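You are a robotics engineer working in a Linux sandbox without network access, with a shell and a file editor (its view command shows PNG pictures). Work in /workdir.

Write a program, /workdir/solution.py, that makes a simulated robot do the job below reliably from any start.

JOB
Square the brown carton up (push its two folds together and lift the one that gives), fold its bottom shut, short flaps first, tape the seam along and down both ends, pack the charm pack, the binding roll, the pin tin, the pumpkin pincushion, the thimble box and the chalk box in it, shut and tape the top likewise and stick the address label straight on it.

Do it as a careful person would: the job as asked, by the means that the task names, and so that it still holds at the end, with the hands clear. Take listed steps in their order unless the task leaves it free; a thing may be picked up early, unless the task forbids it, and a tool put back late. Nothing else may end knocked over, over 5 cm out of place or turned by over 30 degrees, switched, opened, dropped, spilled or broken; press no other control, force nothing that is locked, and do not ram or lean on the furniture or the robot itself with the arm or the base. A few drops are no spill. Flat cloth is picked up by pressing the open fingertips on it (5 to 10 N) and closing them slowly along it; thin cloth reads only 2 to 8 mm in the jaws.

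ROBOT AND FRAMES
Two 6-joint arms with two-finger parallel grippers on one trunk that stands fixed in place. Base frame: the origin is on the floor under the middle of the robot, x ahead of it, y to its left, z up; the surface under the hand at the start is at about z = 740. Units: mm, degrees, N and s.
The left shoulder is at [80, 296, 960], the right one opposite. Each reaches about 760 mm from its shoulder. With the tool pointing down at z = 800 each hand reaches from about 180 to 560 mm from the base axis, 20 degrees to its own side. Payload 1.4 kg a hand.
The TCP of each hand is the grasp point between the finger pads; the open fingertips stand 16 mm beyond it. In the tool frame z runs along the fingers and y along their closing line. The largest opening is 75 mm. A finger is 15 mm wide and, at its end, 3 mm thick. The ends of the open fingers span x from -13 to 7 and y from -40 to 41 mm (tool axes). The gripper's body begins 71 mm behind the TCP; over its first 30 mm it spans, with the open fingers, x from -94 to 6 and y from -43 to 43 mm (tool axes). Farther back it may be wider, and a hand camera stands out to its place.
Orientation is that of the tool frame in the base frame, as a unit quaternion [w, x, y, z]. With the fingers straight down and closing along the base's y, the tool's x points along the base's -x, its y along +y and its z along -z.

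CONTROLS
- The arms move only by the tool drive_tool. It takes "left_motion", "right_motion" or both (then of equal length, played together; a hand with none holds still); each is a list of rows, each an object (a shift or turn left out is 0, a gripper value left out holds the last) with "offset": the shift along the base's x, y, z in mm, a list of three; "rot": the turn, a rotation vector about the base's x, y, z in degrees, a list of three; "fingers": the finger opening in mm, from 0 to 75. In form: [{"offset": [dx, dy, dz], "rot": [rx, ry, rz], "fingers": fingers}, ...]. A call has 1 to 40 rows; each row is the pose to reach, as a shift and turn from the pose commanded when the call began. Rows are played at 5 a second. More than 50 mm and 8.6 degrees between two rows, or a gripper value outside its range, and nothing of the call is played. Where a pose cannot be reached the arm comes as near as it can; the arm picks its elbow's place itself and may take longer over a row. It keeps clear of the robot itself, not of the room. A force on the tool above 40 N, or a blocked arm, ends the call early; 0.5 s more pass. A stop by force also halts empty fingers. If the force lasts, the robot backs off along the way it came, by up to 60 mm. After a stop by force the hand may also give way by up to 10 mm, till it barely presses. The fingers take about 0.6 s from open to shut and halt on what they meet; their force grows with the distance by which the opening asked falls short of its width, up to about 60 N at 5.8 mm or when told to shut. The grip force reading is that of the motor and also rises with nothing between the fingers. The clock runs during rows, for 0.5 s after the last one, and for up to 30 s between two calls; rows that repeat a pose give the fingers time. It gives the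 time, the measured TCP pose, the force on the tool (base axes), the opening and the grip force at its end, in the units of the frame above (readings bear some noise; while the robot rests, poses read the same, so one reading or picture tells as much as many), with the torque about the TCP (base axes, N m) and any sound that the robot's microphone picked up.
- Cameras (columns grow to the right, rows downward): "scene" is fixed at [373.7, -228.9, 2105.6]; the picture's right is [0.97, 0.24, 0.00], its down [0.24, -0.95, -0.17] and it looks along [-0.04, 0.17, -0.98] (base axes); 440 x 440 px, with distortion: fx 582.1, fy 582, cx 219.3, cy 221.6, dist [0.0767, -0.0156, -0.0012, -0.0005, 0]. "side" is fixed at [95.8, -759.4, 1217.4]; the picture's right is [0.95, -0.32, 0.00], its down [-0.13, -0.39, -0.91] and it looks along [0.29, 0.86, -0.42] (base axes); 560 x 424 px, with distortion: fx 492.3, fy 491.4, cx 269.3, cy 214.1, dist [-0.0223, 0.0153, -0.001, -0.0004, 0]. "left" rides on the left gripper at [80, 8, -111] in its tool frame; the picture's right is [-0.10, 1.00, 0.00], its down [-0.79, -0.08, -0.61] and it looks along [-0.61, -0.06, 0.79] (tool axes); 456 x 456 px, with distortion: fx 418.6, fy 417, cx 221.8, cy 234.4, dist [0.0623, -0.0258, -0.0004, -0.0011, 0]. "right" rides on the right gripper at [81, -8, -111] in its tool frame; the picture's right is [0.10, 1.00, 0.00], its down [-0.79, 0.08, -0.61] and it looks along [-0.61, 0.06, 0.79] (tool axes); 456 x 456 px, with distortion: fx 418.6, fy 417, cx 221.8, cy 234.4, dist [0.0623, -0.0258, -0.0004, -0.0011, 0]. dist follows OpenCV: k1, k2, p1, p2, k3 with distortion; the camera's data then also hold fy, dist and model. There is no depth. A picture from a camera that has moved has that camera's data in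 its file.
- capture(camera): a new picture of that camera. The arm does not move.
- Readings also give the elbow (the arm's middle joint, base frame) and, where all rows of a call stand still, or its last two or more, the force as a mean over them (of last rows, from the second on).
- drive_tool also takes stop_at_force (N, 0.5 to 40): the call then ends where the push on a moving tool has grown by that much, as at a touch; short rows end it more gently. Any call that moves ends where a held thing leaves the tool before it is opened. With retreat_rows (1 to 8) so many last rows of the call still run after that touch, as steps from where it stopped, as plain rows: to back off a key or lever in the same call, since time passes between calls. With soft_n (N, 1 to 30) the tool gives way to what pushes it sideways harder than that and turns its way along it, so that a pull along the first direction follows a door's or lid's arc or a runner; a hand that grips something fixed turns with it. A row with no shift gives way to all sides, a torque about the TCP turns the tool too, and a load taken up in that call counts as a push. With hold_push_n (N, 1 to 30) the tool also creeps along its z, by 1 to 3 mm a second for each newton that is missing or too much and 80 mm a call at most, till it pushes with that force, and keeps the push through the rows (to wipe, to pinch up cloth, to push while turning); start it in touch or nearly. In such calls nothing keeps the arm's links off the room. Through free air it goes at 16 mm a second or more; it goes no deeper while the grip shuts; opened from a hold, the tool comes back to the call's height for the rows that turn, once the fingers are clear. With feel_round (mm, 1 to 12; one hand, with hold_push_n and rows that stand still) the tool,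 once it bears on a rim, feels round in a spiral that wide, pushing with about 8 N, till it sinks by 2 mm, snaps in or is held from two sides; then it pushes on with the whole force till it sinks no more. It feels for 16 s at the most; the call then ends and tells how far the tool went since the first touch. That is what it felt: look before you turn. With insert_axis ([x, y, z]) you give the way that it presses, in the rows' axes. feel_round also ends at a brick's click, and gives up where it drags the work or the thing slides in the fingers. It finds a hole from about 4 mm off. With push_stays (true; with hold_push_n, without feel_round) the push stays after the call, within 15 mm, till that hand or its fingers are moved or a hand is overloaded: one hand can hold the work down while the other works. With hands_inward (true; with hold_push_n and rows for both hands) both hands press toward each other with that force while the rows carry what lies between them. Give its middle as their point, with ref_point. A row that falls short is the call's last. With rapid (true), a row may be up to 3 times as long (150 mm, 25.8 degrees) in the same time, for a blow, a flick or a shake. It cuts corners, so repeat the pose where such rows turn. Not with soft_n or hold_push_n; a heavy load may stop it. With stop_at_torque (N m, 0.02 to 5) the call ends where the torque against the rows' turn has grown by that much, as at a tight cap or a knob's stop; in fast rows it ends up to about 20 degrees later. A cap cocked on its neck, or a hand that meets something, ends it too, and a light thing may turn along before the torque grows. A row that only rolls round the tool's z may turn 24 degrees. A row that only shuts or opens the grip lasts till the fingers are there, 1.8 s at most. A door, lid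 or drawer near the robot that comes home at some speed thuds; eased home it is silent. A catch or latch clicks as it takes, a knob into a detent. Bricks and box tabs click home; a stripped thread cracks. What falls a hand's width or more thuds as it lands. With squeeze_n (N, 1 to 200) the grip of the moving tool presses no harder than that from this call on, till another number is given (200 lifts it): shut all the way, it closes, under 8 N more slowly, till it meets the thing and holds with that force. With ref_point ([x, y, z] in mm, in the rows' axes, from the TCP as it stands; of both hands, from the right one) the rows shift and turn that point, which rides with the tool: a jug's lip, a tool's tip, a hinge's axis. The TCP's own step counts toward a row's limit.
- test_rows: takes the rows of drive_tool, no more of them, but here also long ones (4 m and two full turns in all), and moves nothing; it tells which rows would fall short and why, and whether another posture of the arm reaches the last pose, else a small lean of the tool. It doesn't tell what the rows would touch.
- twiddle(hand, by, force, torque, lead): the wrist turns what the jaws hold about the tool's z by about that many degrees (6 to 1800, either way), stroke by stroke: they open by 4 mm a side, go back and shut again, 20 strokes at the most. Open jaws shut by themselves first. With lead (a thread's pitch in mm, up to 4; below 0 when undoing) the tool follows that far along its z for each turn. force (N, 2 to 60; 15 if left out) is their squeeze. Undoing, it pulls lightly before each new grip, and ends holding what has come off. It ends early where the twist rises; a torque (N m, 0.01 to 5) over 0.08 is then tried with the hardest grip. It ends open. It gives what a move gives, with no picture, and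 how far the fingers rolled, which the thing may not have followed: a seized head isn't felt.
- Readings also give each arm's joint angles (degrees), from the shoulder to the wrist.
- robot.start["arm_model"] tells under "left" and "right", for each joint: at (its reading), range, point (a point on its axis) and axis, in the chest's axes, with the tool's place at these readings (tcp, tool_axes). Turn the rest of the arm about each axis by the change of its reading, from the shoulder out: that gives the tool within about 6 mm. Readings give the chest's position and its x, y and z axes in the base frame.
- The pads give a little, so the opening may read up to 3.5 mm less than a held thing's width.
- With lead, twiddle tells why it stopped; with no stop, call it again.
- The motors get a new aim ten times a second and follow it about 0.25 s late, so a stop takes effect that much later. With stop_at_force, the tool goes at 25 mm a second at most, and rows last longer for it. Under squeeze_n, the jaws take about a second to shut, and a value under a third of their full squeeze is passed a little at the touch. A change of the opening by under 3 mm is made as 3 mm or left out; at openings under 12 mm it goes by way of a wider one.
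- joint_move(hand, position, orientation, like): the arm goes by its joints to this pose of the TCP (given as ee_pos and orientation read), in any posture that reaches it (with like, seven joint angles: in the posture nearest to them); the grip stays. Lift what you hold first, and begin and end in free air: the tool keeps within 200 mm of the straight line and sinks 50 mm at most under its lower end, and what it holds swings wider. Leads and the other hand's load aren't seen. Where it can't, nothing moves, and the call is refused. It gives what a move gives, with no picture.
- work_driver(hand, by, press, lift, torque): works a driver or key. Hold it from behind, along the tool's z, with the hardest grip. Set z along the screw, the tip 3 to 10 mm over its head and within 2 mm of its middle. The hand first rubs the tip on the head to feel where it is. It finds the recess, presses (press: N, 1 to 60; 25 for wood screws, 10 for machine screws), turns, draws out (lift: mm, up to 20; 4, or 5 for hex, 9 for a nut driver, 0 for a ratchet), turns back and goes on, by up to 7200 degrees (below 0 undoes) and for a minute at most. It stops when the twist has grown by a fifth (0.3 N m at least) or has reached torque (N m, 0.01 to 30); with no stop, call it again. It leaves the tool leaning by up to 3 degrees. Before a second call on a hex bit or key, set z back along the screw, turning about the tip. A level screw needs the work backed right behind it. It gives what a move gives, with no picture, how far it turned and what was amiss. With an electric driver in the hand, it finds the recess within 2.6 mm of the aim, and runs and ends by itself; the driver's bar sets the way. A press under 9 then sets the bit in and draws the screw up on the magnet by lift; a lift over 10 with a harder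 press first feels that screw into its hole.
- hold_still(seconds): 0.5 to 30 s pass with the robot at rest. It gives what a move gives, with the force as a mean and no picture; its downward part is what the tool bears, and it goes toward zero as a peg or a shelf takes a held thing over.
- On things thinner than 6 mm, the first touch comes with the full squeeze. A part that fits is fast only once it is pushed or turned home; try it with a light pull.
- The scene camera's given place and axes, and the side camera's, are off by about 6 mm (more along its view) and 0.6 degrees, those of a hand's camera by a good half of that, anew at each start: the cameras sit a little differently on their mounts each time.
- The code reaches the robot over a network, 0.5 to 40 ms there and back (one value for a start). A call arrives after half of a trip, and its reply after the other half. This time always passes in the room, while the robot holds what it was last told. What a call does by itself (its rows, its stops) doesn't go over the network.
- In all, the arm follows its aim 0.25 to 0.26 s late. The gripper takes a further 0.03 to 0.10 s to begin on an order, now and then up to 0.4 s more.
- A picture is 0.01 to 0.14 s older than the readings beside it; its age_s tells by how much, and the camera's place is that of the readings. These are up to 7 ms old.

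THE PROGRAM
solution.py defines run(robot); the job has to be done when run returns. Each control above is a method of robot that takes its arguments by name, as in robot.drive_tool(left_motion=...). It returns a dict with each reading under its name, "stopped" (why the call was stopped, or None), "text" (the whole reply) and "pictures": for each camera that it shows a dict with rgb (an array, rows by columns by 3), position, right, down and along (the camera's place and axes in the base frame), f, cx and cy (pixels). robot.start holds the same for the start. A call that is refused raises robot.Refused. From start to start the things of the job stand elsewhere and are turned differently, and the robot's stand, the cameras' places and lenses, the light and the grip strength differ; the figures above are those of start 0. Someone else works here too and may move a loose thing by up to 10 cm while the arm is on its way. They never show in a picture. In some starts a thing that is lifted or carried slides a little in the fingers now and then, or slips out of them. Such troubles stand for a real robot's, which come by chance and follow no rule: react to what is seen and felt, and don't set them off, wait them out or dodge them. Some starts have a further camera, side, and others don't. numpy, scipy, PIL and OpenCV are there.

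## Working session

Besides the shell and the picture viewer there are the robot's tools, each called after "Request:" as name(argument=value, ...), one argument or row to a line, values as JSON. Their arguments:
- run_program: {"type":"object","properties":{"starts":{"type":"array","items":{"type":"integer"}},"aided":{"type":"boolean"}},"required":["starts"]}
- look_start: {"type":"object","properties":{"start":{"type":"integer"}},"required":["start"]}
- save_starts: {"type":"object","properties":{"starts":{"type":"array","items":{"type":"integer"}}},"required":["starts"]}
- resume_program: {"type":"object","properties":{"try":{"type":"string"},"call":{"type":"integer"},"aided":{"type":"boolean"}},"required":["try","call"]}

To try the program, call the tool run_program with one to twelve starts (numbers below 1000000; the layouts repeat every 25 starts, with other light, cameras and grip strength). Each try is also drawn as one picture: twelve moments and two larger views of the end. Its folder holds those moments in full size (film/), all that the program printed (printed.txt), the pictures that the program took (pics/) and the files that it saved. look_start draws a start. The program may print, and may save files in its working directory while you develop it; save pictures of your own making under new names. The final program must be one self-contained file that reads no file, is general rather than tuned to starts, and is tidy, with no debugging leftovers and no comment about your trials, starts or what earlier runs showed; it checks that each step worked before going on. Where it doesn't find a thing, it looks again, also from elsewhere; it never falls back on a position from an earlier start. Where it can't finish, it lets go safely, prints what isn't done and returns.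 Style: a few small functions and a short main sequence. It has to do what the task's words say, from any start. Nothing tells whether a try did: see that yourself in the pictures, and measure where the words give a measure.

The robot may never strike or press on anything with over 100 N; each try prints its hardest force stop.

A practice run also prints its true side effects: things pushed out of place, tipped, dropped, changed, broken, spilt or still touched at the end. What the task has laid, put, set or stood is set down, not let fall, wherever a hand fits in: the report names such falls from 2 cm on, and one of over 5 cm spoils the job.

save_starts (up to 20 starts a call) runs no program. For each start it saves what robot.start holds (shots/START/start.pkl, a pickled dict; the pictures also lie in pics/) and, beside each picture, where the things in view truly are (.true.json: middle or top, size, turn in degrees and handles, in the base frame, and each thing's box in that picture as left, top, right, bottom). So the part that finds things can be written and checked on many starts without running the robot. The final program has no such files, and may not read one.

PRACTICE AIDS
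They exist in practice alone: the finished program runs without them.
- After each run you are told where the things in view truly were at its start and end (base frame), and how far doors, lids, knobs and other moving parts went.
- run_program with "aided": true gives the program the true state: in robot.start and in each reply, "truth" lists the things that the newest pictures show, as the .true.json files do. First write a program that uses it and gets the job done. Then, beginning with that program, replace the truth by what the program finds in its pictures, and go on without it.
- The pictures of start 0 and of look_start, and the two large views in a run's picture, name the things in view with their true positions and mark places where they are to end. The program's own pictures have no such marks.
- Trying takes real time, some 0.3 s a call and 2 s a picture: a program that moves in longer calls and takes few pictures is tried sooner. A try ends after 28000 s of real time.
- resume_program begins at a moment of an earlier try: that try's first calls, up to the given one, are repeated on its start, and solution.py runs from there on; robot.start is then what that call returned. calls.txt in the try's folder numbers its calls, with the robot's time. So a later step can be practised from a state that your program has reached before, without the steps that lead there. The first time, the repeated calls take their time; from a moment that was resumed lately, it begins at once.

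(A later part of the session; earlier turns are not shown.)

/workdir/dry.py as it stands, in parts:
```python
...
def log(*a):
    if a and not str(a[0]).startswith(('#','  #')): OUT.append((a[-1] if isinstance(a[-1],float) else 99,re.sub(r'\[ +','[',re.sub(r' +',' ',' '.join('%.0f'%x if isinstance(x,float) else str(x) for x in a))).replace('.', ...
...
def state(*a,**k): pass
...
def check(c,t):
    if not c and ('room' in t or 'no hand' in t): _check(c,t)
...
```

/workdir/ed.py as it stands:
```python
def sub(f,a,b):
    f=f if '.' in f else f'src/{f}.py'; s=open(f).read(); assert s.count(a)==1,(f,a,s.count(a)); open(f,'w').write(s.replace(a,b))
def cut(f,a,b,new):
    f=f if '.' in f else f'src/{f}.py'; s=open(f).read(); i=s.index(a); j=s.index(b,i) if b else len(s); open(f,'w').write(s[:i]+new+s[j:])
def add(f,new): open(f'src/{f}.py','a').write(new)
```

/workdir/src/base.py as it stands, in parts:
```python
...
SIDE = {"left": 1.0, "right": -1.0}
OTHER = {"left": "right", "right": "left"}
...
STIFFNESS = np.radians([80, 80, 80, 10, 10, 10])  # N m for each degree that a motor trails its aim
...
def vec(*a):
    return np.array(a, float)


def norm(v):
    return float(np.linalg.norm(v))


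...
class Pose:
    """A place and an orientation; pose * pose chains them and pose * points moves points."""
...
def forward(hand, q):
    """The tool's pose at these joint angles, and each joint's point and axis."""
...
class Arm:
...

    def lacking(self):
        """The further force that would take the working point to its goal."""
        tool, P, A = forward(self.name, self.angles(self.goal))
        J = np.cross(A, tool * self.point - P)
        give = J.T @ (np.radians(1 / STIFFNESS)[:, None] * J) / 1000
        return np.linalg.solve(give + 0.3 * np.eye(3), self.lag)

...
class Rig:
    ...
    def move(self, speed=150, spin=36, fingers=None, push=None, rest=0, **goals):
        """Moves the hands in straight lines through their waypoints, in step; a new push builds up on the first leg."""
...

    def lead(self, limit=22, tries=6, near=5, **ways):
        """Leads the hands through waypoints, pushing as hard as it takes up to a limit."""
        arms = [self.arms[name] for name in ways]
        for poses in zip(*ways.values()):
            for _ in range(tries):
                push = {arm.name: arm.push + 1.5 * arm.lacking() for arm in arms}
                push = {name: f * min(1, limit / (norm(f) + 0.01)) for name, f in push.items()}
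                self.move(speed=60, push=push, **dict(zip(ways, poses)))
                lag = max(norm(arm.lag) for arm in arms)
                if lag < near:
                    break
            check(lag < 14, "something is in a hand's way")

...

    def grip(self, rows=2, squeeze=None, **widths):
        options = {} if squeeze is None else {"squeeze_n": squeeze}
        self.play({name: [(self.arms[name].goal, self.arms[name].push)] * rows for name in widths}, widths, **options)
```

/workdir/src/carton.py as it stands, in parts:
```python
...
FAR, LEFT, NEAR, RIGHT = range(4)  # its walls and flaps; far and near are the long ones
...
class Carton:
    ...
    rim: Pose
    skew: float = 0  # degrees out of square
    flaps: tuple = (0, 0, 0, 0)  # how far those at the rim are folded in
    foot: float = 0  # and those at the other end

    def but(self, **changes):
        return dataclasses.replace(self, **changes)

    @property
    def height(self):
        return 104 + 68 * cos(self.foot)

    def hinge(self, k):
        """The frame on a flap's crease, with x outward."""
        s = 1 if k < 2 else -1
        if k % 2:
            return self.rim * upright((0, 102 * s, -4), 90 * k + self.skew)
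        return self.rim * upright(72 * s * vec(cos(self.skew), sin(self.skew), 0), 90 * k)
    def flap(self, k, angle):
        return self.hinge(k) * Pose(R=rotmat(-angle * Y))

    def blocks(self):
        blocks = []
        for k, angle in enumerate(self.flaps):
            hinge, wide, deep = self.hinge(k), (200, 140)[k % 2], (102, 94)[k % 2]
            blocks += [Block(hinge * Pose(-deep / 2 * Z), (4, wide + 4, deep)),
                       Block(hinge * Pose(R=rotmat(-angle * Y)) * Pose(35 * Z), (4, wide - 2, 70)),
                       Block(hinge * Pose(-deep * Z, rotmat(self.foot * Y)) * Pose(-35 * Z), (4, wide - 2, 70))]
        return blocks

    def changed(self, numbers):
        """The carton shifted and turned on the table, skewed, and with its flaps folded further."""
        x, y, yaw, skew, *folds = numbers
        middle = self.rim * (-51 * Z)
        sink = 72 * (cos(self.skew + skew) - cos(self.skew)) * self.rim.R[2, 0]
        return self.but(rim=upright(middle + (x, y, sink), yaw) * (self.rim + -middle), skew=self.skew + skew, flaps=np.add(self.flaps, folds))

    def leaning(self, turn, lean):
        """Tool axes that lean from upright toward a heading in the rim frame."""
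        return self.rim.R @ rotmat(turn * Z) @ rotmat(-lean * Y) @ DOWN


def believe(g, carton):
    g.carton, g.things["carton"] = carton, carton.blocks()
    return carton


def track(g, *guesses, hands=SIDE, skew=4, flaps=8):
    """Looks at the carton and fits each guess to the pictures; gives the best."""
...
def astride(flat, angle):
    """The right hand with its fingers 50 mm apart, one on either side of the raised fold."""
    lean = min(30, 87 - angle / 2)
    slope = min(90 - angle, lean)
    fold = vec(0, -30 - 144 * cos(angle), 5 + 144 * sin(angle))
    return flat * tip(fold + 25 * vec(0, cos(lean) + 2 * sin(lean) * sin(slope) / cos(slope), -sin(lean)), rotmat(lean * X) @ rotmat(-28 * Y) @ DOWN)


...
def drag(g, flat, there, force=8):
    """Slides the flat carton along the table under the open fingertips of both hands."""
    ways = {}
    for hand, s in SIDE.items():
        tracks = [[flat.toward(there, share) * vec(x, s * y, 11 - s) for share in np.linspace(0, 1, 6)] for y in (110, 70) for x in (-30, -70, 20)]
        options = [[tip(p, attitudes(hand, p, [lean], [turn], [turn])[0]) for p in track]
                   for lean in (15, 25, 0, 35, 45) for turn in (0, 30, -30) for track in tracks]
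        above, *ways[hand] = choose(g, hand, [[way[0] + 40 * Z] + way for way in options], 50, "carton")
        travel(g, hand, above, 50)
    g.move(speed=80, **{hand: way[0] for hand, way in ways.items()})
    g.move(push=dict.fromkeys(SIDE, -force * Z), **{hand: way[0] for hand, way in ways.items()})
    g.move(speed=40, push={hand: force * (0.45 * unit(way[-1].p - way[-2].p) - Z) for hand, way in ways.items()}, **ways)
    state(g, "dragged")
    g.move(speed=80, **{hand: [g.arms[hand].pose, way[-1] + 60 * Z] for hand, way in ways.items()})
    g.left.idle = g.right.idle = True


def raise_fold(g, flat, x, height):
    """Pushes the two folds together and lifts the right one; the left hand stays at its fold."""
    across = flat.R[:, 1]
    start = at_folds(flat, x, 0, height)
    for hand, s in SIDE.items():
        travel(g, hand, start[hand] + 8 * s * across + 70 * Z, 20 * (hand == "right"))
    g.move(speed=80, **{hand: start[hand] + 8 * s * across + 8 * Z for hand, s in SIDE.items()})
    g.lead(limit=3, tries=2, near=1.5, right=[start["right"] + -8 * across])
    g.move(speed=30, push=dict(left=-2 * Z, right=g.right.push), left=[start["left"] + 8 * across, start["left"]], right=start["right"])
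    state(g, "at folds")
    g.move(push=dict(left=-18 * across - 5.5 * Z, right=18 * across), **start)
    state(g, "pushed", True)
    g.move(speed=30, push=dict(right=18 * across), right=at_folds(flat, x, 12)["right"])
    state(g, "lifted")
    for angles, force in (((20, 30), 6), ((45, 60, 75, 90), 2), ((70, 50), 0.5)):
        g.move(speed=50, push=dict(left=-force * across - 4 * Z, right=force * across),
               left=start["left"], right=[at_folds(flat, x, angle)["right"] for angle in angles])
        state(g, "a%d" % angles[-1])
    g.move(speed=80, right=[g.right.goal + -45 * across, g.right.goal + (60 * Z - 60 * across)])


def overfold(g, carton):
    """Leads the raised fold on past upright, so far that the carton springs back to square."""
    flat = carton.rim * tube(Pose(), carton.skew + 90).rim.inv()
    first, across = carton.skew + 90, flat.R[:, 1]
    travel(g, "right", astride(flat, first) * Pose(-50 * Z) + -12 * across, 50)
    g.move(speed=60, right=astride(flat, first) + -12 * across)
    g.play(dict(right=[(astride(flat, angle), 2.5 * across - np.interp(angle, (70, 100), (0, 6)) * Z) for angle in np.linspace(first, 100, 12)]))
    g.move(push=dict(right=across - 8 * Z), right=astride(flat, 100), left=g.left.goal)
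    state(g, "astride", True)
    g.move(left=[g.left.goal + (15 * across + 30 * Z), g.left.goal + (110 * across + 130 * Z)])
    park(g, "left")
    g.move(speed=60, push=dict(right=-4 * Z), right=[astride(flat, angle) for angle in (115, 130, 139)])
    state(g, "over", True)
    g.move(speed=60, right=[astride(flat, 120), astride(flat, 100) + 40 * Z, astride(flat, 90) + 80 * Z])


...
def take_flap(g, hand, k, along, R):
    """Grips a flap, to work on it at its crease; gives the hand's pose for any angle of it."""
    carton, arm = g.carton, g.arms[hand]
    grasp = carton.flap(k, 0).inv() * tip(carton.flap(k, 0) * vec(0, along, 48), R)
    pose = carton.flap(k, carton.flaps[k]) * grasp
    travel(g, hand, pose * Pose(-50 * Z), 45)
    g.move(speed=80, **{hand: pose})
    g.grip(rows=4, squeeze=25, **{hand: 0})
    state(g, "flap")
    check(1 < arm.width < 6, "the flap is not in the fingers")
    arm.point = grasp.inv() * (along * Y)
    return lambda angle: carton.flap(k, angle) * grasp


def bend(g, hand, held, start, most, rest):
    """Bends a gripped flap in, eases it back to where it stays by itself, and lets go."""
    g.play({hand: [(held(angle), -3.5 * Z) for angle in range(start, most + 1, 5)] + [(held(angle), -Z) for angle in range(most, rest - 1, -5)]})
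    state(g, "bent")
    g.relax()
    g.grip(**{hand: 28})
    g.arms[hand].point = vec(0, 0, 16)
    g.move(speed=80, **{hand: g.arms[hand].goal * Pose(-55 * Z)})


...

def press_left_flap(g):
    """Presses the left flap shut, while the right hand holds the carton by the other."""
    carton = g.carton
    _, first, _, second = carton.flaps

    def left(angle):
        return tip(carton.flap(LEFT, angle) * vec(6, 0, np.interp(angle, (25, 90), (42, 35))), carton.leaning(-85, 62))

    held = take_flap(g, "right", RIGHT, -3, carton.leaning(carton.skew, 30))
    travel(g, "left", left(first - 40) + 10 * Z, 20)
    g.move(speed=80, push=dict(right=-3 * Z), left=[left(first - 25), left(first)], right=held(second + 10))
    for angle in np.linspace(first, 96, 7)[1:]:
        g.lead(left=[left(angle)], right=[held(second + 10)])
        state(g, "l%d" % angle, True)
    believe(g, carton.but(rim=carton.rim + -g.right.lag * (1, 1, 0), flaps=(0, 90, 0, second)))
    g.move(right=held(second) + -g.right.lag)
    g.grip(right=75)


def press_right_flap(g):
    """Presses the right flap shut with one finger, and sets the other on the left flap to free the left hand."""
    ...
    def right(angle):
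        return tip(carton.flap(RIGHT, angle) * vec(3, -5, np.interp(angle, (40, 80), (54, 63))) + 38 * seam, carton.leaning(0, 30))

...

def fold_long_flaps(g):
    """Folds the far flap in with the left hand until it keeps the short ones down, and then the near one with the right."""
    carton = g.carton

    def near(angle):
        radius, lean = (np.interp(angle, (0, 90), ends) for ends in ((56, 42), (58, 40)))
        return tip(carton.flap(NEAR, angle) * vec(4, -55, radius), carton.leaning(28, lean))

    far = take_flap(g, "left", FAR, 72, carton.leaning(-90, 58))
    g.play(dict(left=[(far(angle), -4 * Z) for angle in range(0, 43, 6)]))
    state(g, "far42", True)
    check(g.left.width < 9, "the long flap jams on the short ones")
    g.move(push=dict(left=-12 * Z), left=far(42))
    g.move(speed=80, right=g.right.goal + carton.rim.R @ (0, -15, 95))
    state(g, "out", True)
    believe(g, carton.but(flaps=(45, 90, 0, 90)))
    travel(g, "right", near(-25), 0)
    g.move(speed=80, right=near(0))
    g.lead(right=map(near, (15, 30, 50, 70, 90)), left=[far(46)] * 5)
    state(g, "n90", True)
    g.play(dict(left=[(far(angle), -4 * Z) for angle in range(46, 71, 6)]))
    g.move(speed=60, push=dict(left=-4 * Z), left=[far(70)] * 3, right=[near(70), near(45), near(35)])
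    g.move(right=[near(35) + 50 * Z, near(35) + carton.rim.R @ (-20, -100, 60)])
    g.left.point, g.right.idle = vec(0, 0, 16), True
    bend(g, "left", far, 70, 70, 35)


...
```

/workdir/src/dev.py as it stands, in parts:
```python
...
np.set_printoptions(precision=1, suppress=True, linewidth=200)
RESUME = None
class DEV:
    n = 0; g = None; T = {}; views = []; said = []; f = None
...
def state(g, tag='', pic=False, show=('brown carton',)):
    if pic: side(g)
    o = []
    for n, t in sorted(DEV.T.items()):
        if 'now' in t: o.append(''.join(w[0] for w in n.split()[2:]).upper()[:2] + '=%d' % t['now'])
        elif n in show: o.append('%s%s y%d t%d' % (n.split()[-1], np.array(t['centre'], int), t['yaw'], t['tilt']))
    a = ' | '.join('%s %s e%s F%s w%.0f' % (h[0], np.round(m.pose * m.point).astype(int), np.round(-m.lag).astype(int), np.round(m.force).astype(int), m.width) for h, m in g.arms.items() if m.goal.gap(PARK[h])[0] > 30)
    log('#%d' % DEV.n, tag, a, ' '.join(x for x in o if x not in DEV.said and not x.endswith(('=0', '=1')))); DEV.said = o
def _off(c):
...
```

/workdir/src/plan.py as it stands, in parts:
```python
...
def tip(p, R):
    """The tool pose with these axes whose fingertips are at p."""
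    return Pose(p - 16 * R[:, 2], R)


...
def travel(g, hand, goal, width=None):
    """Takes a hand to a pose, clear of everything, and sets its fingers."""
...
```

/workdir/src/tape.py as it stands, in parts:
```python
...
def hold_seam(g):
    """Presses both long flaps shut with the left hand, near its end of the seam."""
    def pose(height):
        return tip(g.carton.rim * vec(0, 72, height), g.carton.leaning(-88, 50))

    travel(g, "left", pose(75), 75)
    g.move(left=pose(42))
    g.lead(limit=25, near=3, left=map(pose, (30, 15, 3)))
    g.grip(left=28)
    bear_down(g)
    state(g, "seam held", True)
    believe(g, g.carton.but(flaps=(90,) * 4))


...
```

Request:
resume_program(
  try="063_start2",
  call=233,
  aided=true,
)

```text
start 2: the program ran to its end; ended at 556 s after 72 calls; force stops 0; side effects: order carton back bottom is still touched; order carton right bottom is still touched; picture: runs/066_start2/film.png
truly, at the start (base frame, mm): brown carton middle [498.0, -199.0, 742.0], turned -112.0 degrees; charm pack middle [481.0, -40.0, 752.0], turned -3.0 degrees; brown carton inside top [457.0, -182.0, 813.0], turned -112.0 degrees; binding roll middle [403.0, 49.0, 759.0], turned 14.0 degrees; pin tin middle [510.0, 64.0, 750.0], turned 35.0 degrees; pumpkin pincushion middle [529.0, 160.0, 756.0], turned -86.0 degrees; thimble box middle [636.0, -56.0, 756.0], turned -116.0 degrees; chalk box middle [632.0, 58.0, 750.0], turned -110.0 degrees; address label middle [722.0, 67.0, 815.0], turned -95.0 degrees; brown carton front bottom flap middle [418.0, -166.0, 742.0], turned to 0.0 degrees (shut 90.0, open 0.0); brown carton left bottom flap middle [433.0, -140.0, 748.0], turned to 0.0 degrees (shut 90.0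, open 0.0); brown carton back bottom flap middle [366.0, -296.0, 751.0], turned to 0.0 degrees (shut 90.0, open 0.0); brown carton right bottom flap middle [358.0, -326.0, 744.0], turned to -0.0 degrees (shut 90.0, open 0.0); brown carton left wall middle [510.0, -171.0, 748.0], turned to 2.0 degrees (shut 90.0, open 0.0); brown carton back wall middle [446.0, -328.0, 751.0], turned to 178.0 degrees (shut 90.0, open 0.0); brown carton left top flap middle [586.0, -202.0, 748.0], turned to 0.0 degrees (shut 90.0, open 0.0)
truly, at the end (base frame, mm): brown carton middle [336.0, -189.0, 861.0], turned -59.0 degrees; charm pack middle [421.0, 168.0, 752.0], turned -1.0 degrees; binding roll middle [403.0, 49.0, 759.0], turned 14.0 degrees; pin tin middle [510.0, 64.0, 750.0], turned 35.0 degrees; pumpkin pincushion middle [529.0, 160.0, 756.0], turned -86.0 degrees; thimble box middle [636.0, -56.0, 756.0], turned -116.0 degrees; chalk box middle [632.0, 58.0, 750.0], turned -110.0 degrees; address label middle [722.0, 67.0, 815.0], turned -95.0 degrees; brown carton right bottom flap middle [434.0, -211.0, 908.0], turned to 91.4 degrees (shut 90.0, open 0.0); brown carton back bottom flap middle [454.0, -127.0, 948.0], turned to 15.1 degrees (shut 90.0, open 0.0); brown carton left bottom flap middle [362.0, -97.0, 922.0], turned to 68.2 degrees (shut 90.0, open 0.0); brown carton front bottom flap middle [334.0, -190.0, 948.0], turned to -0.8 degrees (shut 90.0, open 0.0); brown carton back wall middle [463.0, -121.0, 864.0], turned to 92.9 degrees (shut 90.0, open 0.0); brown carton right wall middle [451.0, -242.0, 862.0], turned to 87.1 degrees (shut 90.0, open 0.0); brown carton left wall middle [347.0, -67.0, 862.0], turned to 87.1 degrees (shut 90.0, open 0.0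); brown carton front top flap middle [339.0, -187.0, 775.0], turned to 3.8 degrees (shut 90.0, open 0.0)
truly, parts that move: brown carton front bottom flap turns from 90 (shut) to 0 (open) degrees: 0 at the start, -7.9 to 0 on the way, -0.8 at the end; brown carton left bottom flap turns from 90 (shut) to 0 (open) degrees: 0 at the start, 0 to 122.2 on the way, 68.2 at the end; brown carton back bottom flap turns from 90 (shut) to 0 (open) degrees: 0 at the start, -2.7 to 15.1 on the way, 15.1 at the end; brown carton right bottom flap turns from 90 (shut) to 0 (open) degrees: -0 at the start, -0 to 94.8 on the way, 91.4 at the end; brown carton left wall turns from 90 (shut) to 0 (open) degrees: 2 at the start, 2 to 88.4 on the way, 87.1 at the end; brown carton back wall turns from 90 (shut) to 0 (open) degrees: 178 at the start, 91.6 to 178 on the way, 92.9 at the end; brown carton left top flap turns from 90 (shut) to 0 (open) degrees: 0 at the start, 0 to 1.3 on the way, 1.3 at the end; brown carton right wall turns from 90 (shut) to 0 (open) degrees: 83.3 at the start, 81.9 to 88.4 on the way, 87.1 at the end
```

```bash
cd /workdir; ./lg | cut -c1-200 | sed 's/ l \[.*w[0-9]* carton/ carton/'; ./st 066_2 238 303 | awk '{k=$0; sub(/^[0-9]+ /,"",k); if(k!=p) print; p=k}'
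```

```text
== runs/066_start2/
#237 flap r [439 -240 950] e[1 2 0] F[0 0 -1] w3 
#242 l32 carton[344 -185 861] y-65 t90 BB=-2 BW=97 FB=-1 LB=31 LW=82 RB=37 RW=82
#247 l44 carton[345 -191 862] y-66 t90 BB=-1 BW=96 FB=-2 LB=44 LW=83 RB=39 RW=83
#254 l57 carton[346 -190 862] y-65 t90 FB=-6 LB=60
#261 l70 carton[360 -179 874] y-71 t90 BW=92 FB=-1 LB=107 LW=87 RB=46 RW=87
#266 l83 carton[350 -179 862] y-71 t90 LB=97 RB=38
#270 l96 carton[351 -181 862] y-71 t90 LB=100
#277 r38 carton[349 -173 861] y-71 t90 RB=30
#280 r49 carton[346 -165 861] y-69 t90 RB=32
#284 r60 l [369 -112 910] e[-1 0 0] F[-1 1 3] w21 | r [429 -217 941] e[2 1 1] F[0 -2 3] w75 RB=44
#287 r71 l [369 -112 910] e[-2 0 -1] F[0 0 4] w21 | r [427 -210 931] e[2 1 1] F[1 -2 6] w75 RB=61
#289 r82 l [369 -112 910] e[-2 0 -1] F[0 1 2] w21 | r [425 -205 919] e[2 1 0] F[-2 -3 2] w75 RB=79
#299 held carton[344 -166 861] y-70 t90 BW=91 LB=67 LW=88 RB=92 RW=88
#302 flap l [444 -82 963] e[3 3 3] F[0 1 1] w3 | r [407 -174 910] e[0 -2 -1] F[-2 1 3] w75 
#304 far42 carton[336 -189 861] y-59 t89 BB=15 BW=92 LB=68 LW=87 RB=91 RW=87
FAILED the long flap jams on the short ones
END 305
238 [123 661 63] e[0 -1 1] P[0 0 0] F[0 0 0] w20 | [-2 -101 -4] e[1 1 0] P[0 0 0] F[-1 0 0] w2
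239 [5 123 45] e[2 1 2] P[0 0 0] F[0 3 0] w20 | [-2 -101 -4] e[1 1 0] P[0 0 0] F[0 0 0] w2
240 [-1 95 38] e[0 1 0] P[0 0 0] F[-1 1 -1] w20 | [-1 -100 -4] e[2 2 0] P[0 0 -3] F[0 0 3] w2
241 [-1 88 36] e[1 3 2] P[0 -2 -1] F[0 4 2] w20 | [-2 -100 -4] e[1 2 0] P[0 -1 -3] F[-2 -1 2] w2
243 [0 76 35] e[3 -2 6] P[0 -6 -3] F[1 4 2] w20 | [-6 -107 -4] e[-3 -6 0] P[0 -1 -3] F[0 -1 2] w2
244 [-1 75 33] e[2 -3 5] P[0 -6 -4] F[0 5 4] w20 | [-6 -108 -5] e[-3 -6 -1] P[-1 1 -2] F[0 -3 2] w2
245 [-2 75 33] e[2 -3 4] P[-1 -5 -4] F[2 3 3] w20 | [-8 -106 -4] e[-5 -5 0] P[-1 4 0] F[-2 -5 1] w2
246 [-2 76 32] e[1 -2 3] P[-1 -3 -4] F[1 3 5] w20 | [-7 -105 -3] e[-4 -3 1] P[-1 6 0] F[0 -5 1] w2
248 [-3 73 30] e[1 0 8] P[-1 -3 -4] F[0 7 6] w20 | [-6 -104 -3] e[-3 -3 1] P[0 6 0] F[0 -6 0] w2
249 [-3 72 28] e[1 -1 6] P[-1 -7 -8] F[0 10 8] w20 | [-6 -104 -3] e[-3 -2 1] P[0 6 -1] F[-2 -7 0] w3
250 [-4 70 27] e[0 -3 5] P[-1 -9 -10] F[1 7 9] w20 | [-5 -104 -3] e[-2 -3 1] P[1 7 -1] F[-3 -10 0] w3
251 [-4 70 27] e[1 -3 5] P[0 -9 -10] F[0 6 9] w20 | [-5 -105 -3] e[-2 -3 1] P[1 8 -1] F[-2 -8 0] w3
252 [-4 70 27] e[0 -3 5] P[-1 -8 -11] F[1 6 10] w20 | [-4 -105 -3] e[-1 -3 1] P[1 8 -1] F[-1 -9 2] w3
253 [-5 70 26] e[0 -3 4] P[-1 -7 -11] F[0 7 11] w20 | [-3 -104 -2] e[0 -2 2] P[1 9 -1] F[-2 -9 1] w3
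255 [-4 69 23] e[1 -1 9] P[0 -6 -11] F[0 9 12] w20 | [-2 -103 -2] e[1 -1 2] P[1 10 -1] F[-2 -9 2] w3
256 [-3 66 21] e[1 -3 7] P[0 -11 -15] F[1 8 13] w20 | [-4 -103 -4] e[-1 -1 0] P[1 10 -2] F[0 -8 2] w3
257 [-3 66 20] e[1 -3 6] P[0 -11 -16] F[0 6 15] w20 | [-4 -103 -4] e[-1 -1 0] P[1 10 -2] F[-3 -10 1] w3
258 [-15 79 -20] e[-10 10 -34] P[0 -10 -17] F[1 0 9] w20 | [14 -74 -4] e[17 28 0] P[1 11 -2] F[0 -3 6] w3
259 [-11 81 -21] e[-7 11 -35] P[0 -4 -8] F[2 -6 0] w20 | [15 -76 -4] e[18 26 0] P[2 0 -7] F[-2 5 9] w3
260 [-3 65 21] e[2 -4 7] P[0 2 0] F[0 -1 0] w20 | [6 -109 -6] e[9 -8 -2] P[3 -10 -11] F[1 4 7] w2
262 [-4 67 17] e[1 0 10] P[0 3 -1] F[0 1 4] w20 | [-2 -106 -6] e[1 -5 -2] P[-2 -3 -6] F[2 1 5] w2
263 [-4 71 -4] e[0 3 -10] P[1 -3 -5] F[1 0 2] w20 | [-5 -100 -4] e[-2 1 0] P[-4 0 -3] F[3 2 6] w2
264 [-5 69 0] e[0 2 -6] P[0 -1 -3] F[1 -2 2] w20 | [-4 -99 -4] e[-1 2 0] P[-3 -1 -4] F[-1 3 5] w2
265 [-5 69 4] e[0 2 -2] P[0 1 -1] F[0 1 2] w20 | [-4 -100 -4] e[-1 1 0] P[-2 -2 -4] F[1 3 5] w2
267 [-5 67 5] e[0 0 6] P[0 1 -1] F[-1 0 3] w20 | [-5 -102 -4] e[-2 0 0] P[-2 -3 -5] F[1 3 4] w2
268 [-4 64 5] e[1 -3 6] P[0 -3 -3] F[1 -1 2] w20 | [-4 -102 -5] e[-1 0 -1] P[-1 -3 -5] F[-1 3 5] w2
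269 [-5 65 2] e[0 -2 3] P[0 -3 -5] F[-1 0 3] w20 | [-5 -103 -4] e[-2 -1 0] P[-1 -3 -5] F[-1 4 4] w2
270 [-4 66 2] e[0 -2 3] P[0 -3 -5] F[-1 0 3] w20 | [-3 -102 -4] e[-2 -1 0] P[-1 -3 -5] F[-1 4 4] w2
271 [-4 66 1] e[-1 -2 3] P[0 -3 -5] F[0 0 2] w20 | [0 -101 -4] e[3 0 0] P[0 0 0] F[1 1 0] w2
272 [-4 66 1] e[-1 -2 3] P[0 -3 -5] F[-1 0 3] w20 | [-4 -111 55] e[1 1 0] P[0 0 0] F[0 0 1] w75
273 [-4 66 1] e[-1 -2 3] P[0 -3 -5] F[-1 -1 3] w20 | [-1 -80 44] e[1 -2 -1] P[0 0 0] F[2 0 1] w75
274 [-4 66 1] e[-1 -2 3] P[0 -3 -5] F[0 0 3] w20 | [0 -75 44] e[1 -5 4] P[-1 1 1] F[1 0 0] w75
275 [-5 68 0] e[-1 -1 1] P[0 -3 -5] F[0 0 3] w20 | [-1 -65 41] e[0 4 1] P[0 2 0] F[0 -1 1] w75
276 [-5 67 0] e[-1 -1 1] P[0 -3 -5] F[0 0 3] w20 | [0 -67 38] e[0 2 -2] P[0 1 -2] F[1 -1 2] w75
278 [-4 68 0] e[-1 -1 1] P[0 -3 -5] F[0 0 3] w20 | [0 -67 37] e[-1 -7 2] P[0 0 -1] F[1 -2 3] w75
279 [-5 69 -2] e[-1 0 0] P[0 -3 -5] F[0 1 3] w20 | [2 -58 35] e[2 2 0] P[0 2 -1] F[-1 -2 1] w75
281 [-5 69 -2] e[-2 0 0] P[0 -3 -5] F[0 1 3] w20 | [3 -53 31] e[1 -2 4] P[0 2 -1] F[0 -1 2] w75
282 [-5 69 -2] e[-2 0 0] P[0 -3 -5] F[1 1 4] w20 | [4 -52 30] e[2 -1 3] P[1 2 -3] F[-1 -2 4] w75
283 [-5 69 -2] e[-2 0 0] P[0 -3 -5] F[-1 1 3] w20 | [4 -52 29] e[2 0 1] P[1 2 -4] F[0 -2 3] w75
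285 [-5 69 -2] e[-1 0 0] P[0 -3 -5] F[0 0 3] w20 | [5 -45 21] e[2 -1 3] P[0 2 -4] F[-1 -3 4] w75
286 [-5 69 -2] e[-2 0 -1] P[0 -3 -5] F[0 0 4] w20 | [5 -44 19] e[2 0 1] P[0 2 -5] F[0 -2 6] w75
288 [-5 69 -2] e[-2 0 -1] P[0 -3 -5] F[0 1 2] w20 | [5 -39 7] e[2 0 0] P[0 2 -5] F[-3 -2 2] w75
289 [-5 69 -2] e[-2 0 -1] P[0 -3 -5] F[0 1 2] w20 | [5 -2 7] e[1 0 0] P[0 2 -5] F[-3 -2 2] w75
290 [-5 69 -2] e[-2 0 -1] P[0 -3 -5] F[1 1 5] w20 | [5 -1 2] e[1 0 3] P[-1 2 -4] F[1 -2 4] w75
291 [-5 69 -2] e[-2 0 -1] P[0 -3 -5] F[0 0 4] w20 | [5 0 -2] e[1 0 -1] P[0 2 -5] F[0 -1 4] w75
292 [-5 108 23] e[-2 -1 0] P[0 0 0] F[0 -1 -1] w20 | [5 0 -2] e[1 0 -1] P[0 2 -5] F[1 -1 5] w75
293 [-5 108 23] e[-2 -1 0] P[0 0 0] F[0 -1 -1] w20 | [2 0 -4] e[-2 1 -3] P[-1 2 -4] F[0 -1 4] w75
294 [-5 108 23] e[-2 -1 0] P[0 0 0] F[0 0 -1] w20 | [1 1 -4] e[-3 2 -3] P[-1 2 -3] F[0 -1 3] w75
295 [-5 108 23] e[-2 -1 0] P[0 0 0] F[0 -1 -2] w20 | [1 1 -2] e[-2 2 -1] P[-1 1 -2] F[-2 0 2] w75
296 [-5 108 23] e[-2 -1 0] P[0 0 0] F[0 -1 0] w20 | [2 1 -2] e[-2 2 -1] P[-1 1 -3] F[0 0 3] w75
297 [-5 108 23] e[-2 0 0] P[0 0 0] F[0 -1 -1] w20 | [2 1 -2] e[-2 2 -1] P[0 0 -3] F[0 0 3] w75
298 [-5 108 23] e[-2 0 0] P[0 0 0] F[1 0 -1] w20 | [2 0 -2] e[-1 1 -1] P[0 0 -3] F[-3 0 3] w74
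300 [69 104 79] e[-2 -1 4] P[0 0 0] F[-1 -1 2] w44 | [3 -1 -2] e[-1 0 -1] P[0 0 -3] F[-1 1 3] w75
301 [72 66 50] e[1 4 2] P[0 0 0] F[0 2 1] w44 | [3 -1 -2] e[-1 0 -1] P[0 0 -3] F[0 0 4] w74
302 [76 63 3] e[5 2 3] P[0 0 0] F[1 1 1] w2 | [2 -3 -2] e[-1 -2 -1] P[0 0 -3] F[-1 1 3] w75
303 [83 64 17] e[11 2 17] P[0 0 -4] F[4 7 7] w13 | [-2 -6 -2] e[-5 -5 -1] P[0 0 -3] F[-1 -1 4] w75
```

```bash
cd /workdir
python3 - <<'E'
from ed import *
f='src/carton.py'
sub(f,'    return lambda angle: carton.flap(k, angle) * grasp','    return lambda angle: g.carton.flap(k, angle) * grasp')
cut(f,'def bend','def fold_long_flaps','''def leave_flap(g, hand):
    arm = g.arms[hand]
    g.move(**{hand: arm.pose})
    g.grip(**{hand: 28})
    arm.point = vec(0, 0, 16)
    g.move(speed=80, **{hand: arm.goal * Pose(-55 * Z)})


def on_left_flap(carton, angle, radius=40):
    return tip(carton.flap(LEFT, angle) * vec(6, 0, radius), carton.leaning(-85, 62))


def on_right_flap(carton, angle, radius=50):
    """The open right hand with its right fingertip on that flap."""
    return tip(carton.flap(RIGHT, angle) * vec(3, -5, radius), carton.leaning(0, 30)) * Pose(38 * Y)


def crease_short_flaps(g):
    """Bends each short flap in past level while the other hand holds the carton square; they spring halfway back."""
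    carton, (_, first, _, second) = g.carton, g.carton.flaps
    held = take_flap(g, "right", RIGHT, -3, carton.leaning(carton.skew, 30))
    g.move(push=dict(right=-3 * Z), right=[held(second), held(20), held(35)])
    travel(g, "left", on_left_flap(carton, first - 30), 20)
    g.move(speed=60, left=on_left_flap(carton, first + 10))
    carton = believe(g, carton.changed((0, 0, carton.skew, -carton.skew, 0, 0, 0, 0)))
    for angle in np.linspace(first + 20, 108, 7):
        g.lead(left=[on_left_flap(carton, angle)], right=[held(35)])
        state(g, "l%d" % angle, True)
    g.move(speed=60, left=[on_left_flap(carton, 70), on_left_flap(carton, 40, 15), on_left_flap(carton, 75, 3)], right=held(15))
    g.move(push=dict(left=-16 * Z), left=g.left.goal)
    leave_flap(g, "right")
    g.move(fingers=dict(right=75), right=[on_right_flap(carton, -10) + 45 * Z, on_right_flap(carton, -10)])
    state(g, "anchored", True)
    g.right.point = vec(0, -37, 16)
    for angle in np.linspace(20, 108, 7):
        g.lead(right=[on_right_flap(carton, angle)])
        state(g, "r%d" % angle, True)
    g.right.point = vec(0, 0, 16)
    g.move(speed=80, right=[on_right_flap(carton, 70), on_right_flap(carton, 45) + 50 * Z])
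    g.move(left=[g.left.goal, on_left_flap(carton, -30)])
    track(g, carton.but(flaps=(0, 58, 0, 58)))


def press_short_flaps(g):
    """Presses both creased short flaps shut, and leaves the right hand with a finger on each."""
    carton = g.carton
    travel(g, "left", on_left_flap(carton, 15), 20)
    travel(g, "right", on_right_flap(carton, 30, 60) + 30 * Z, 75)
    g.move(speed=80, left=on_left_flap(carton, 45), right=on_right_flap(carton, 40, 60))
    for angle, radius, force in ((60, 60, 1), (75, 62, 3)):
        g.move(speed=40, push=dict(left=-1.8 * force * Z, right=-force * Z), left=on_left_flap(carton, angle + 15, 35), right=on_right_flap(carton, angle, radius))
        state(g, "p%d" % angle, True)
    g.lead(near=3, left=[on_left_flap(carton, 95, 35)], right=[on_right_flap(carton, 90, 63)])
    g.move(push=dict(right=g.right.push - 2 * Z), left=[on_left_flap(carton, 80, 35), on_left_flap(carton, -10)], right=g.right.goal)
    g.lead(near=2.5, right=[on_right_flap(carton, 90, 63)])
    state(g, "held", True)
    believe(g, carton.but(flaps=(0, 90, 0, 90)))


''')
sub(f,'''    press_left_flap(g)
    press_right_flap(g)
''','''    press_short_flaps(g)
''')
sub(f,'''    g.left.point, g.right.idle = vec(0, 0, 16), True
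    bend(g, "left", far, 70, 70, 35)
''','''    g.right.idle = True
    g.move(push=dict(left=-Z), left=[far(angle) for angle in (70, 58, 46, 35)])
    leave_flap(g, "left")
''')
sub(f,'(115, 130, 139)','(115, 130, 141, 150)')
sub(f,'[astride(flat, 120), astride','[astride(flat, 135), astride(flat, 120), astride')
# shorter state lines
sub('src/dev.py',"log('#%d' % DEV.n, tag, a, ","log('#%d' % DEV.n, tag, a if ARMS else '', ")
sub('src/dev.py',"RESUME = None\n","RESUME = None; ARMS = False\n")
E
time python3 dry.py 'g.spot=work_spot(g); square_up(g); stand_up(g,g.spot); fold_shut(g)'; exp/go 'g.spot=work_spot(g); fold_shut(g)' @061_2:201
```

```text
low: 0: stand r 50 0 -1 3 | 14: shift pin t l [724 204] -2 | 19: chose 10 of 90 2 | 
max s/calls/pics/cpu [382 191  31  11]
runs/061_start2
real	1m9.750s
user	2m14.587s
sys	0m0.562s
```

Request:
resume_program(
  try="061_start2",
  call=201,
  aided=true,
)

```text
start 2: the program ran to its end; ended at 444 s after 47 calls; force stops 0; side effects: order carton right bottom is still touched; order carton left bottom is still touched; picture: runs/067_start2/film.png
truly, at the start (base frame, mm): brown carton middle [498.0, -199.0, 742.0], turned -112.0 degrees; charm pack middle [481.0, -40.0, 752.0], turned -3.0 degrees; brown carton inside top [457.0, -182.0, 813.0], turned -112.0 degrees; binding roll middle [403.0, 49.0, 759.0], turned 14.0 degrees; pin tin middle [510.0, 64.0, 750.0], turned 35.0 degrees; pumpkin pincushion middle [529.0, 160.0, 756.0], turned -86.0 degrees; thimble box middle [636.0, -56.0, 756.0], turned -116.0 degrees; chalk box middle [632.0, 58.0, 750.0], turned -110.0 degrees; address label middle [722.0, 67.0, 815.0], turned -95.0 degrees; brown carton front bottom flap middle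 [418.0, -166.0, 742.0], turned to 0.0 degrees (shut 90.0, open 0.0); brown carton left bottom flap middle [433.0, -140.0, 748.0], turned to 0.0 degrees (shut 90.0, open 0.0); brown carton back bottom flap middle [366.0, -296.0, 751.0], turned to 0.0 degrees (shut 90.0, open 0.0); brown carton right bottom flap middle [358.0, -326.0, 744.0], turned to -0.0 degrees (shut 90.0, open 0.0); brown carton left wall middle [510.0, -171.0, 748.0], turned to 2.0 degrees (shut 90.0, open 0.0); brown carton back wall middle [446.0, -328.0, 751.0], turned to 178.0 degrees (shut 90.0, open 0.0); brown carton left top flap middle [586.0, -202.0, 748.0], turned to 0.0 degrees (shut 90.0, open 0.0)
truly, at the end (base frame, mm): brown carton middle [353.0, -161.0, 861.0], turned -70.0 degrees; charm pack middle [421.0, 168.0, 752.0], turned -1.0 degrees; binding roll middle [403.0, 50.0, 759.0], turned 15.0 degrees; pin tin middle [510.0, 64.0, 750.0], turned 35.0 degrees; pumpkin pincushion middle [529.0, 160.0, 756.0], turned -86.0 degrees; thimble box middle [636.0, -56.0, 756.0], turned -116.0 degrees; chalk box middle [632.0, 58.0, 750.0], turned -110.0 degrees; address label middle [722.0, 67.0, 815.0], turned -95.0 degrees; brown carton right bottom flap middle [451.0, -220.0, 940.0], turned to 28.8 degrees (shut 90.0, open 0.0); brown carton front bottom flap middle [352.0, -161.0, 948.0], turned to -1.5 degrees (shut 90.0, open 0.0); brown carton left bottom flap middle [393.0, -66.0, 936.0], turned to 37.6 degrees (shut 90.0, open 0.0); brown carton back bottom flap middle [491.0, -120.0, 948.0], turned to -1.4 degrees (shut 90.0, open 0.0); brown carton right wall middle [457.0, -236.0, 861.0], turned to 86.3 degrees (shut 90.0, open 0.0); brown carton left wall middle [386.0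, -45.0, 861.0], turned to 86.3 degrees (shut 90.0, open 0.0); brown carton back wall middle [490.0, -120.0, 862.0], turned to 93.7 degrees (shut 90.0, open 0.0); brown carton front top flap middle [353.0, -161.0, 775.0], turned to 0.4 degrees (shut 90.0, open 0.0)
truly, parts that move: brown carton front bottom flap turns from 90 (shut) to 0 (open) degrees: 0 at the start, -11.8 to 0.2 on the way, -1.5 at the end; brown carton left bottom flap turns from 90 (shut) to 0 (open) degrees: 0 at the start, 0 to 65.4 on the way, 37.6 at the end; brown carton back bottom flap turns from 90 (shut) to 0 (open) degrees: 0 at the start, -6.7 to 0 on the way, -1.4 at the end; brown carton right bottom flap turns from 90 (shut) to 0 (open) degrees: -0 at the start, -0 to 41.8 on the way, 28.8 at the end; brown carton left wall turns from 90 (shut) to 0 (open) degrees: 2 at the start, 2 to 86.3 on the way, 86.3 at the end; brown carton back wall turns from 90 (shut) to 0 (open) degrees: 178 at the start, 93.7 to 178 on the way, 93.7 at the end; brown carton left top flap turns from 90 (shut) to 0 (open) degrees: 0 at the start, 0 to 0 on the way, 0 at the end; brown carton right wall turns from 90 (shut) to 0 (open) degrees: 80.4 at the start, 78 to 86.3 on the way, 86.3 at the end
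```

```bash
cd /workdir; ./lg | cut -c1-200
```

```text
== runs/067_start2/
#204 flap 
#213 l20 carton[335 -196 862] y-59 t90 BB=-5 BW=101 LB=13 LW=78 RB=35 RW=78
#220 l35 carton[334 -195 862] y-58 t90 FB=-4 LB=32 RB=34
#227 l49 carton[337 -201 862] y-60 t90 FB=-6 LB=41 RB=36
#234 l64 carton[338 -202 862] y-60 t90 BB=-6 FB=-10 LB=49 RB=39
#241 l78 carton[339 -202 862] y-62 t90 BB=-5 BW=100 FB=-11 LB=56 LW=80 RB=41 RW=80
 #247 drive_tool stopped in row 4 (left hand): the arm was blocked; the commanded pose is now the measured one ['stopped in row 4 (left hand): the arm was blocked; the commanded pose is now the measur
FAILED an arm was stopped
END 248
```

```bash
cd /workdir && ./st 067_2 205 247 3; ./crop '*side' 170 60 260 270 1.6 3 0
```

```text
205 [174 652 61] e[0 1 -1] P[0 0 0] F[0 0 1] w0 | [-3 -101 -4] e[0 1 0] P[0 0 -3] F[0 -1 3] w2
208 [-2 89 43] e[-2 -4 7] P[0 -5 -1] F[-2 5 -1] w20 | [-2 -107 -4] e[1 -5 0] P[0 0 -3] F[2 -2 2] w2
211 [1 97 30] e[1 3 -5] P[1 -5 -2] F[0 5 0] w20 | [-6 -104 -4] e[-3 -2 0] P[-2 5 0] F[1 -5 1] w2
214 [2 82 44] e[2 -2 11] P[0 -6 -1] F[0 8 1] w20 | [-3 -102 -5] e[0 0 -1] P[-1 6 0] F[0 -5 1] w2
217 [1 78 42] e[1 -6 10] P[0 -8 -7] F[0 6 6] w20 | [-3 -102 -5] e[0 0 -1] P[-1 7 1] F[-2 -5 0] w2
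220 [-3 88 27] e[-3 4 -5] P[0 -4 -9] F[0 3 7] w20 | [-3 -99 -3] e[0 3 1] P[-1 6 1] F[-2 -5 1] w2
223 [1 78 22] e[1 2 -5] P[2 -15 -12] F[0 11 12] w20 | [-6 -110 -3] e[-3 -8 1] P[-1 8 2] F[4 -10 0] w2
226 [-1 79 21] e[-1 4 -6] P[2 -16 -10] F[-1 15 10] w20 | [-6 -108 0] e[-3 -6 4] P[-2 15 3] F[1 -14 0] w3
229 [0 75 19] e[0 7 1] P[3 -19 -10] F[-3 24 11] w20 | [-4 -109 -1] e[-1 -7 3] P[-1 17 2] F[0 -20 0] w3
232 [0 76 19] e[0 7 0] P[3 -19 -10] F[-3 24 11] w20 | [-4 -108 -1] e[-1 -6 3] P[-2 22 2] F[3 -20 0] w4
235 [1 74 18] e[1 10 8] P[3 -19 -10] F[-4 28 15] w20 | [-6 -108 -3] e[-3 -6 1] P[-3 22 2] F[3 -24 -1] w5
238 [1 73 18] e[1 9 8] P[3 -19 -11] F[-2 26 16] w20 | [-7 -107 -4] e[-4 -5 0] P[-2 22 3] F[-1 -22 0] w5
241 [3 72 18] e[3 8 8] P[3 -19 -11] F[-2 25 16] w20 | [-7 -107 -5] e[-4 -5 -1] P[-2 22 3] F[1 -21 0] w5
244 [5 45 15] e[5 -16 16] P[-1 -4 -8] F[3 -7 7] w19 | [37 -29 -4] e[40 73 0] P[6 -6 -10] F[-7 12 12] w3
247 [-5 31 46] e[0 0 0] P[0 0 0] F[-1 -2 3] w20 | [11 -86 -5] e[0 0 0] P[0 0 0] F[1 2 0] w3
```

View /workdir/v/a.png

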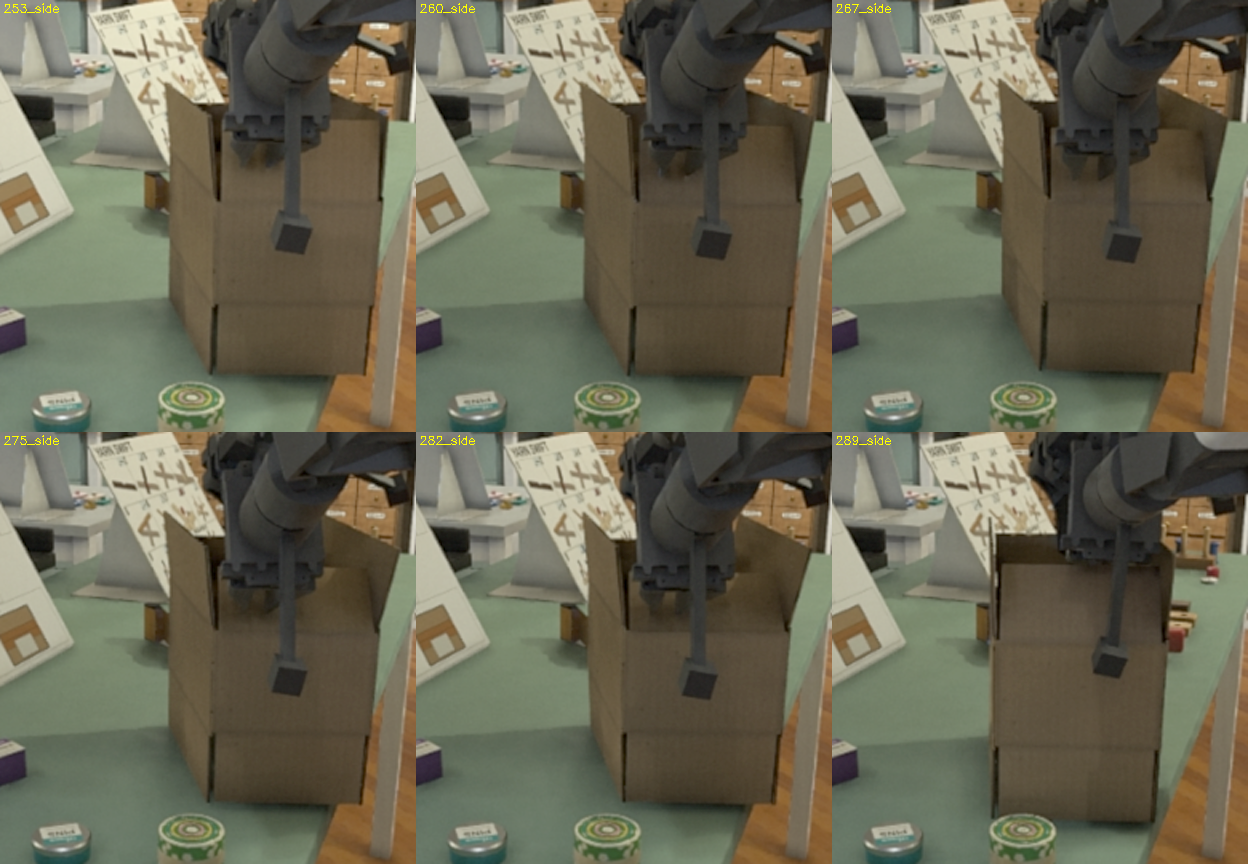

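```bash
cd /workdir
python3 - <<'E'
from ed import *
cut('base','    def lacking','    @property\n    def lag','''    def give(self, way):
        """The millimetres that the working point yields to a newton in a direction."""
        tool, P, A = forward(self.name, self.angles(self.goal))
        return (np.cross(A, tool * self.point - P) @ way) ** 2 @ np.radians(1 / STIFFNESS) / 1000

''')
cut('base','    def lead','    def grip','''    def lead(self, hand, poses, ways=None, limit=20, near=4, backed=False):
        """Leads a hand through poses against a spring, pushing each way as hard as it takes; the other hand may back it."""
        arm, other = self.arms[hand], self.arms[OTHER[hand]]
        force = norm(arm.push)
        for pose, way in zip(poses, ways or itertools.repeat(-Z)):
            for _ in range(6):
                backing = other.push * Z - force * way * (X + Y) if backed else other.push
                self.move(speed=60, push={hand: force * way, other.name: backing}, **{hand: pose}, **{other.name: other.goal} if backed else {})
                lag = arm.lag @ way
                force = np.clip(force + 1.5 * lag / (arm.give(way) + 0.3), 0, limit)
                if abs(lag) < near:
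                    break
            check(lag < 14, "something is in a hand's way")

''')
f='carton'
sub(f,'''    g.lead(limit=3, tries=2, near=1.5, right=[start["right"] + -8 * across])
    g.move(speed=30, push=dict(left=-2 * Z, right=g.right.push), left=[start["left"] + 8 * across, start["left"]], right=start["right"])
''','''    push = dict(left=-2 * Z, right=g.right.lag * Z / g.right.give(Z))
    g.move(speed=30, push=push, **{hand: [start[hand] + 8 * s * across, start[hand]] for hand, s in SIDE.items()})
''')
sub(f,'''    def blocks(self):
        blocks = []''','''    def inward(self, k, angles):
        """The directions in which a flap moves as it shuts."""
        return [-self.flap(k, angle).R[:, 0] for angle in angles]

    def blocks(self):
        blocks = []''')
sub(f,'def on_left_flap(carton, angle, radius=40)','def on_left_flap(carton, angle, radius=46)')
cut(f,'def crease_short_flaps','    g.move(speed=60, left=[on_left_flap(carton, 70)','''def crease_short_flaps(g):
    """Bends each short flap in past level while the other hand holds the carton; they spring halfway back."""
    carton, (_, first, _, second) = g.carton, g.carton.flaps
    held = take_flap(g, "right", RIGHT, -3, carton.leaning(carton.skew, 30))
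    g.move(push=dict(right=-3 * Z), right=[held(second), held(20), held(35)])
    travel(g, "left", on_left_flap(carton, first - 30), 20)
    angles = np.linspace(first, 108, 8)
    g.lead("left", [on_left_flap(carton, angle) for angle in angles], carton.inward(LEFT, angles), backed=True)
    state(g, "l108", True)
''')
sub(f,'''    for angle in np.linspace(20, 108, 7):
        g.lead(right=[on_right_flap(carton, angle)])
        state(g, "r%d" % angle, True)
''','''    angles = np.linspace(15, 108, 7)
    g.lead("right", [on_right_flap(carton, angle) for angle in angles], carton.inward(RIGHT, angles))
    state(g, "r108", True)
''')
cut(f,'    g.lead(near=3, left=[on_left','    state(g, "held"','''    g.lead("left", [on_left_flap(carton, 95, 35)])
    g.lead("right", [on_right_flap(carton, 90, 63)])
    g.move(push=dict(right=g.right.push - 2 * Z), left=[on_left_flap(carton, 80, 35), on_left_flap(carton, -10)], right=g.right.goal)
    g.lead("right", [on_right_flap(carton, 90, 63)], near=2.5)
''')
sub(f,'''    g.move(speed=80, right=near(0))
    g.lead(right=map(near, (15, 30, 50, 70, 90)), left=[far(46)] * 5)
''','''    g.move(speed=80, push=dict(left=-8 * Z), left=far(46), right=near(0))
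    angles = range(15, 91, 15)
    g.lead("right", map(near, angles), carton.inward(NEAR, angles), backed=True)
''')
sub('tape','g.lead(limit=25, near=3, left=map(pose, (30, 15, 3)))','g.lead("left", map(pose, (30, 15, 3)), limit=25, near=3)')
E
grep -n "relax\|lacking" src/*.py; python3 dry.py 'g.spot=work_spot(g); square_up(g); stand_up(g,g.spot); fold_shut(g); tape(g)' 1 2; exp/go 'g.spot=work_spot(g); square_up(g); stand_up(g,g.spot); fold_shut(g); tape(g)' @061_2:68
```

```text
low: 
max s/calls/pics/cpu [468 209  34   7]
runs/061_start2
```

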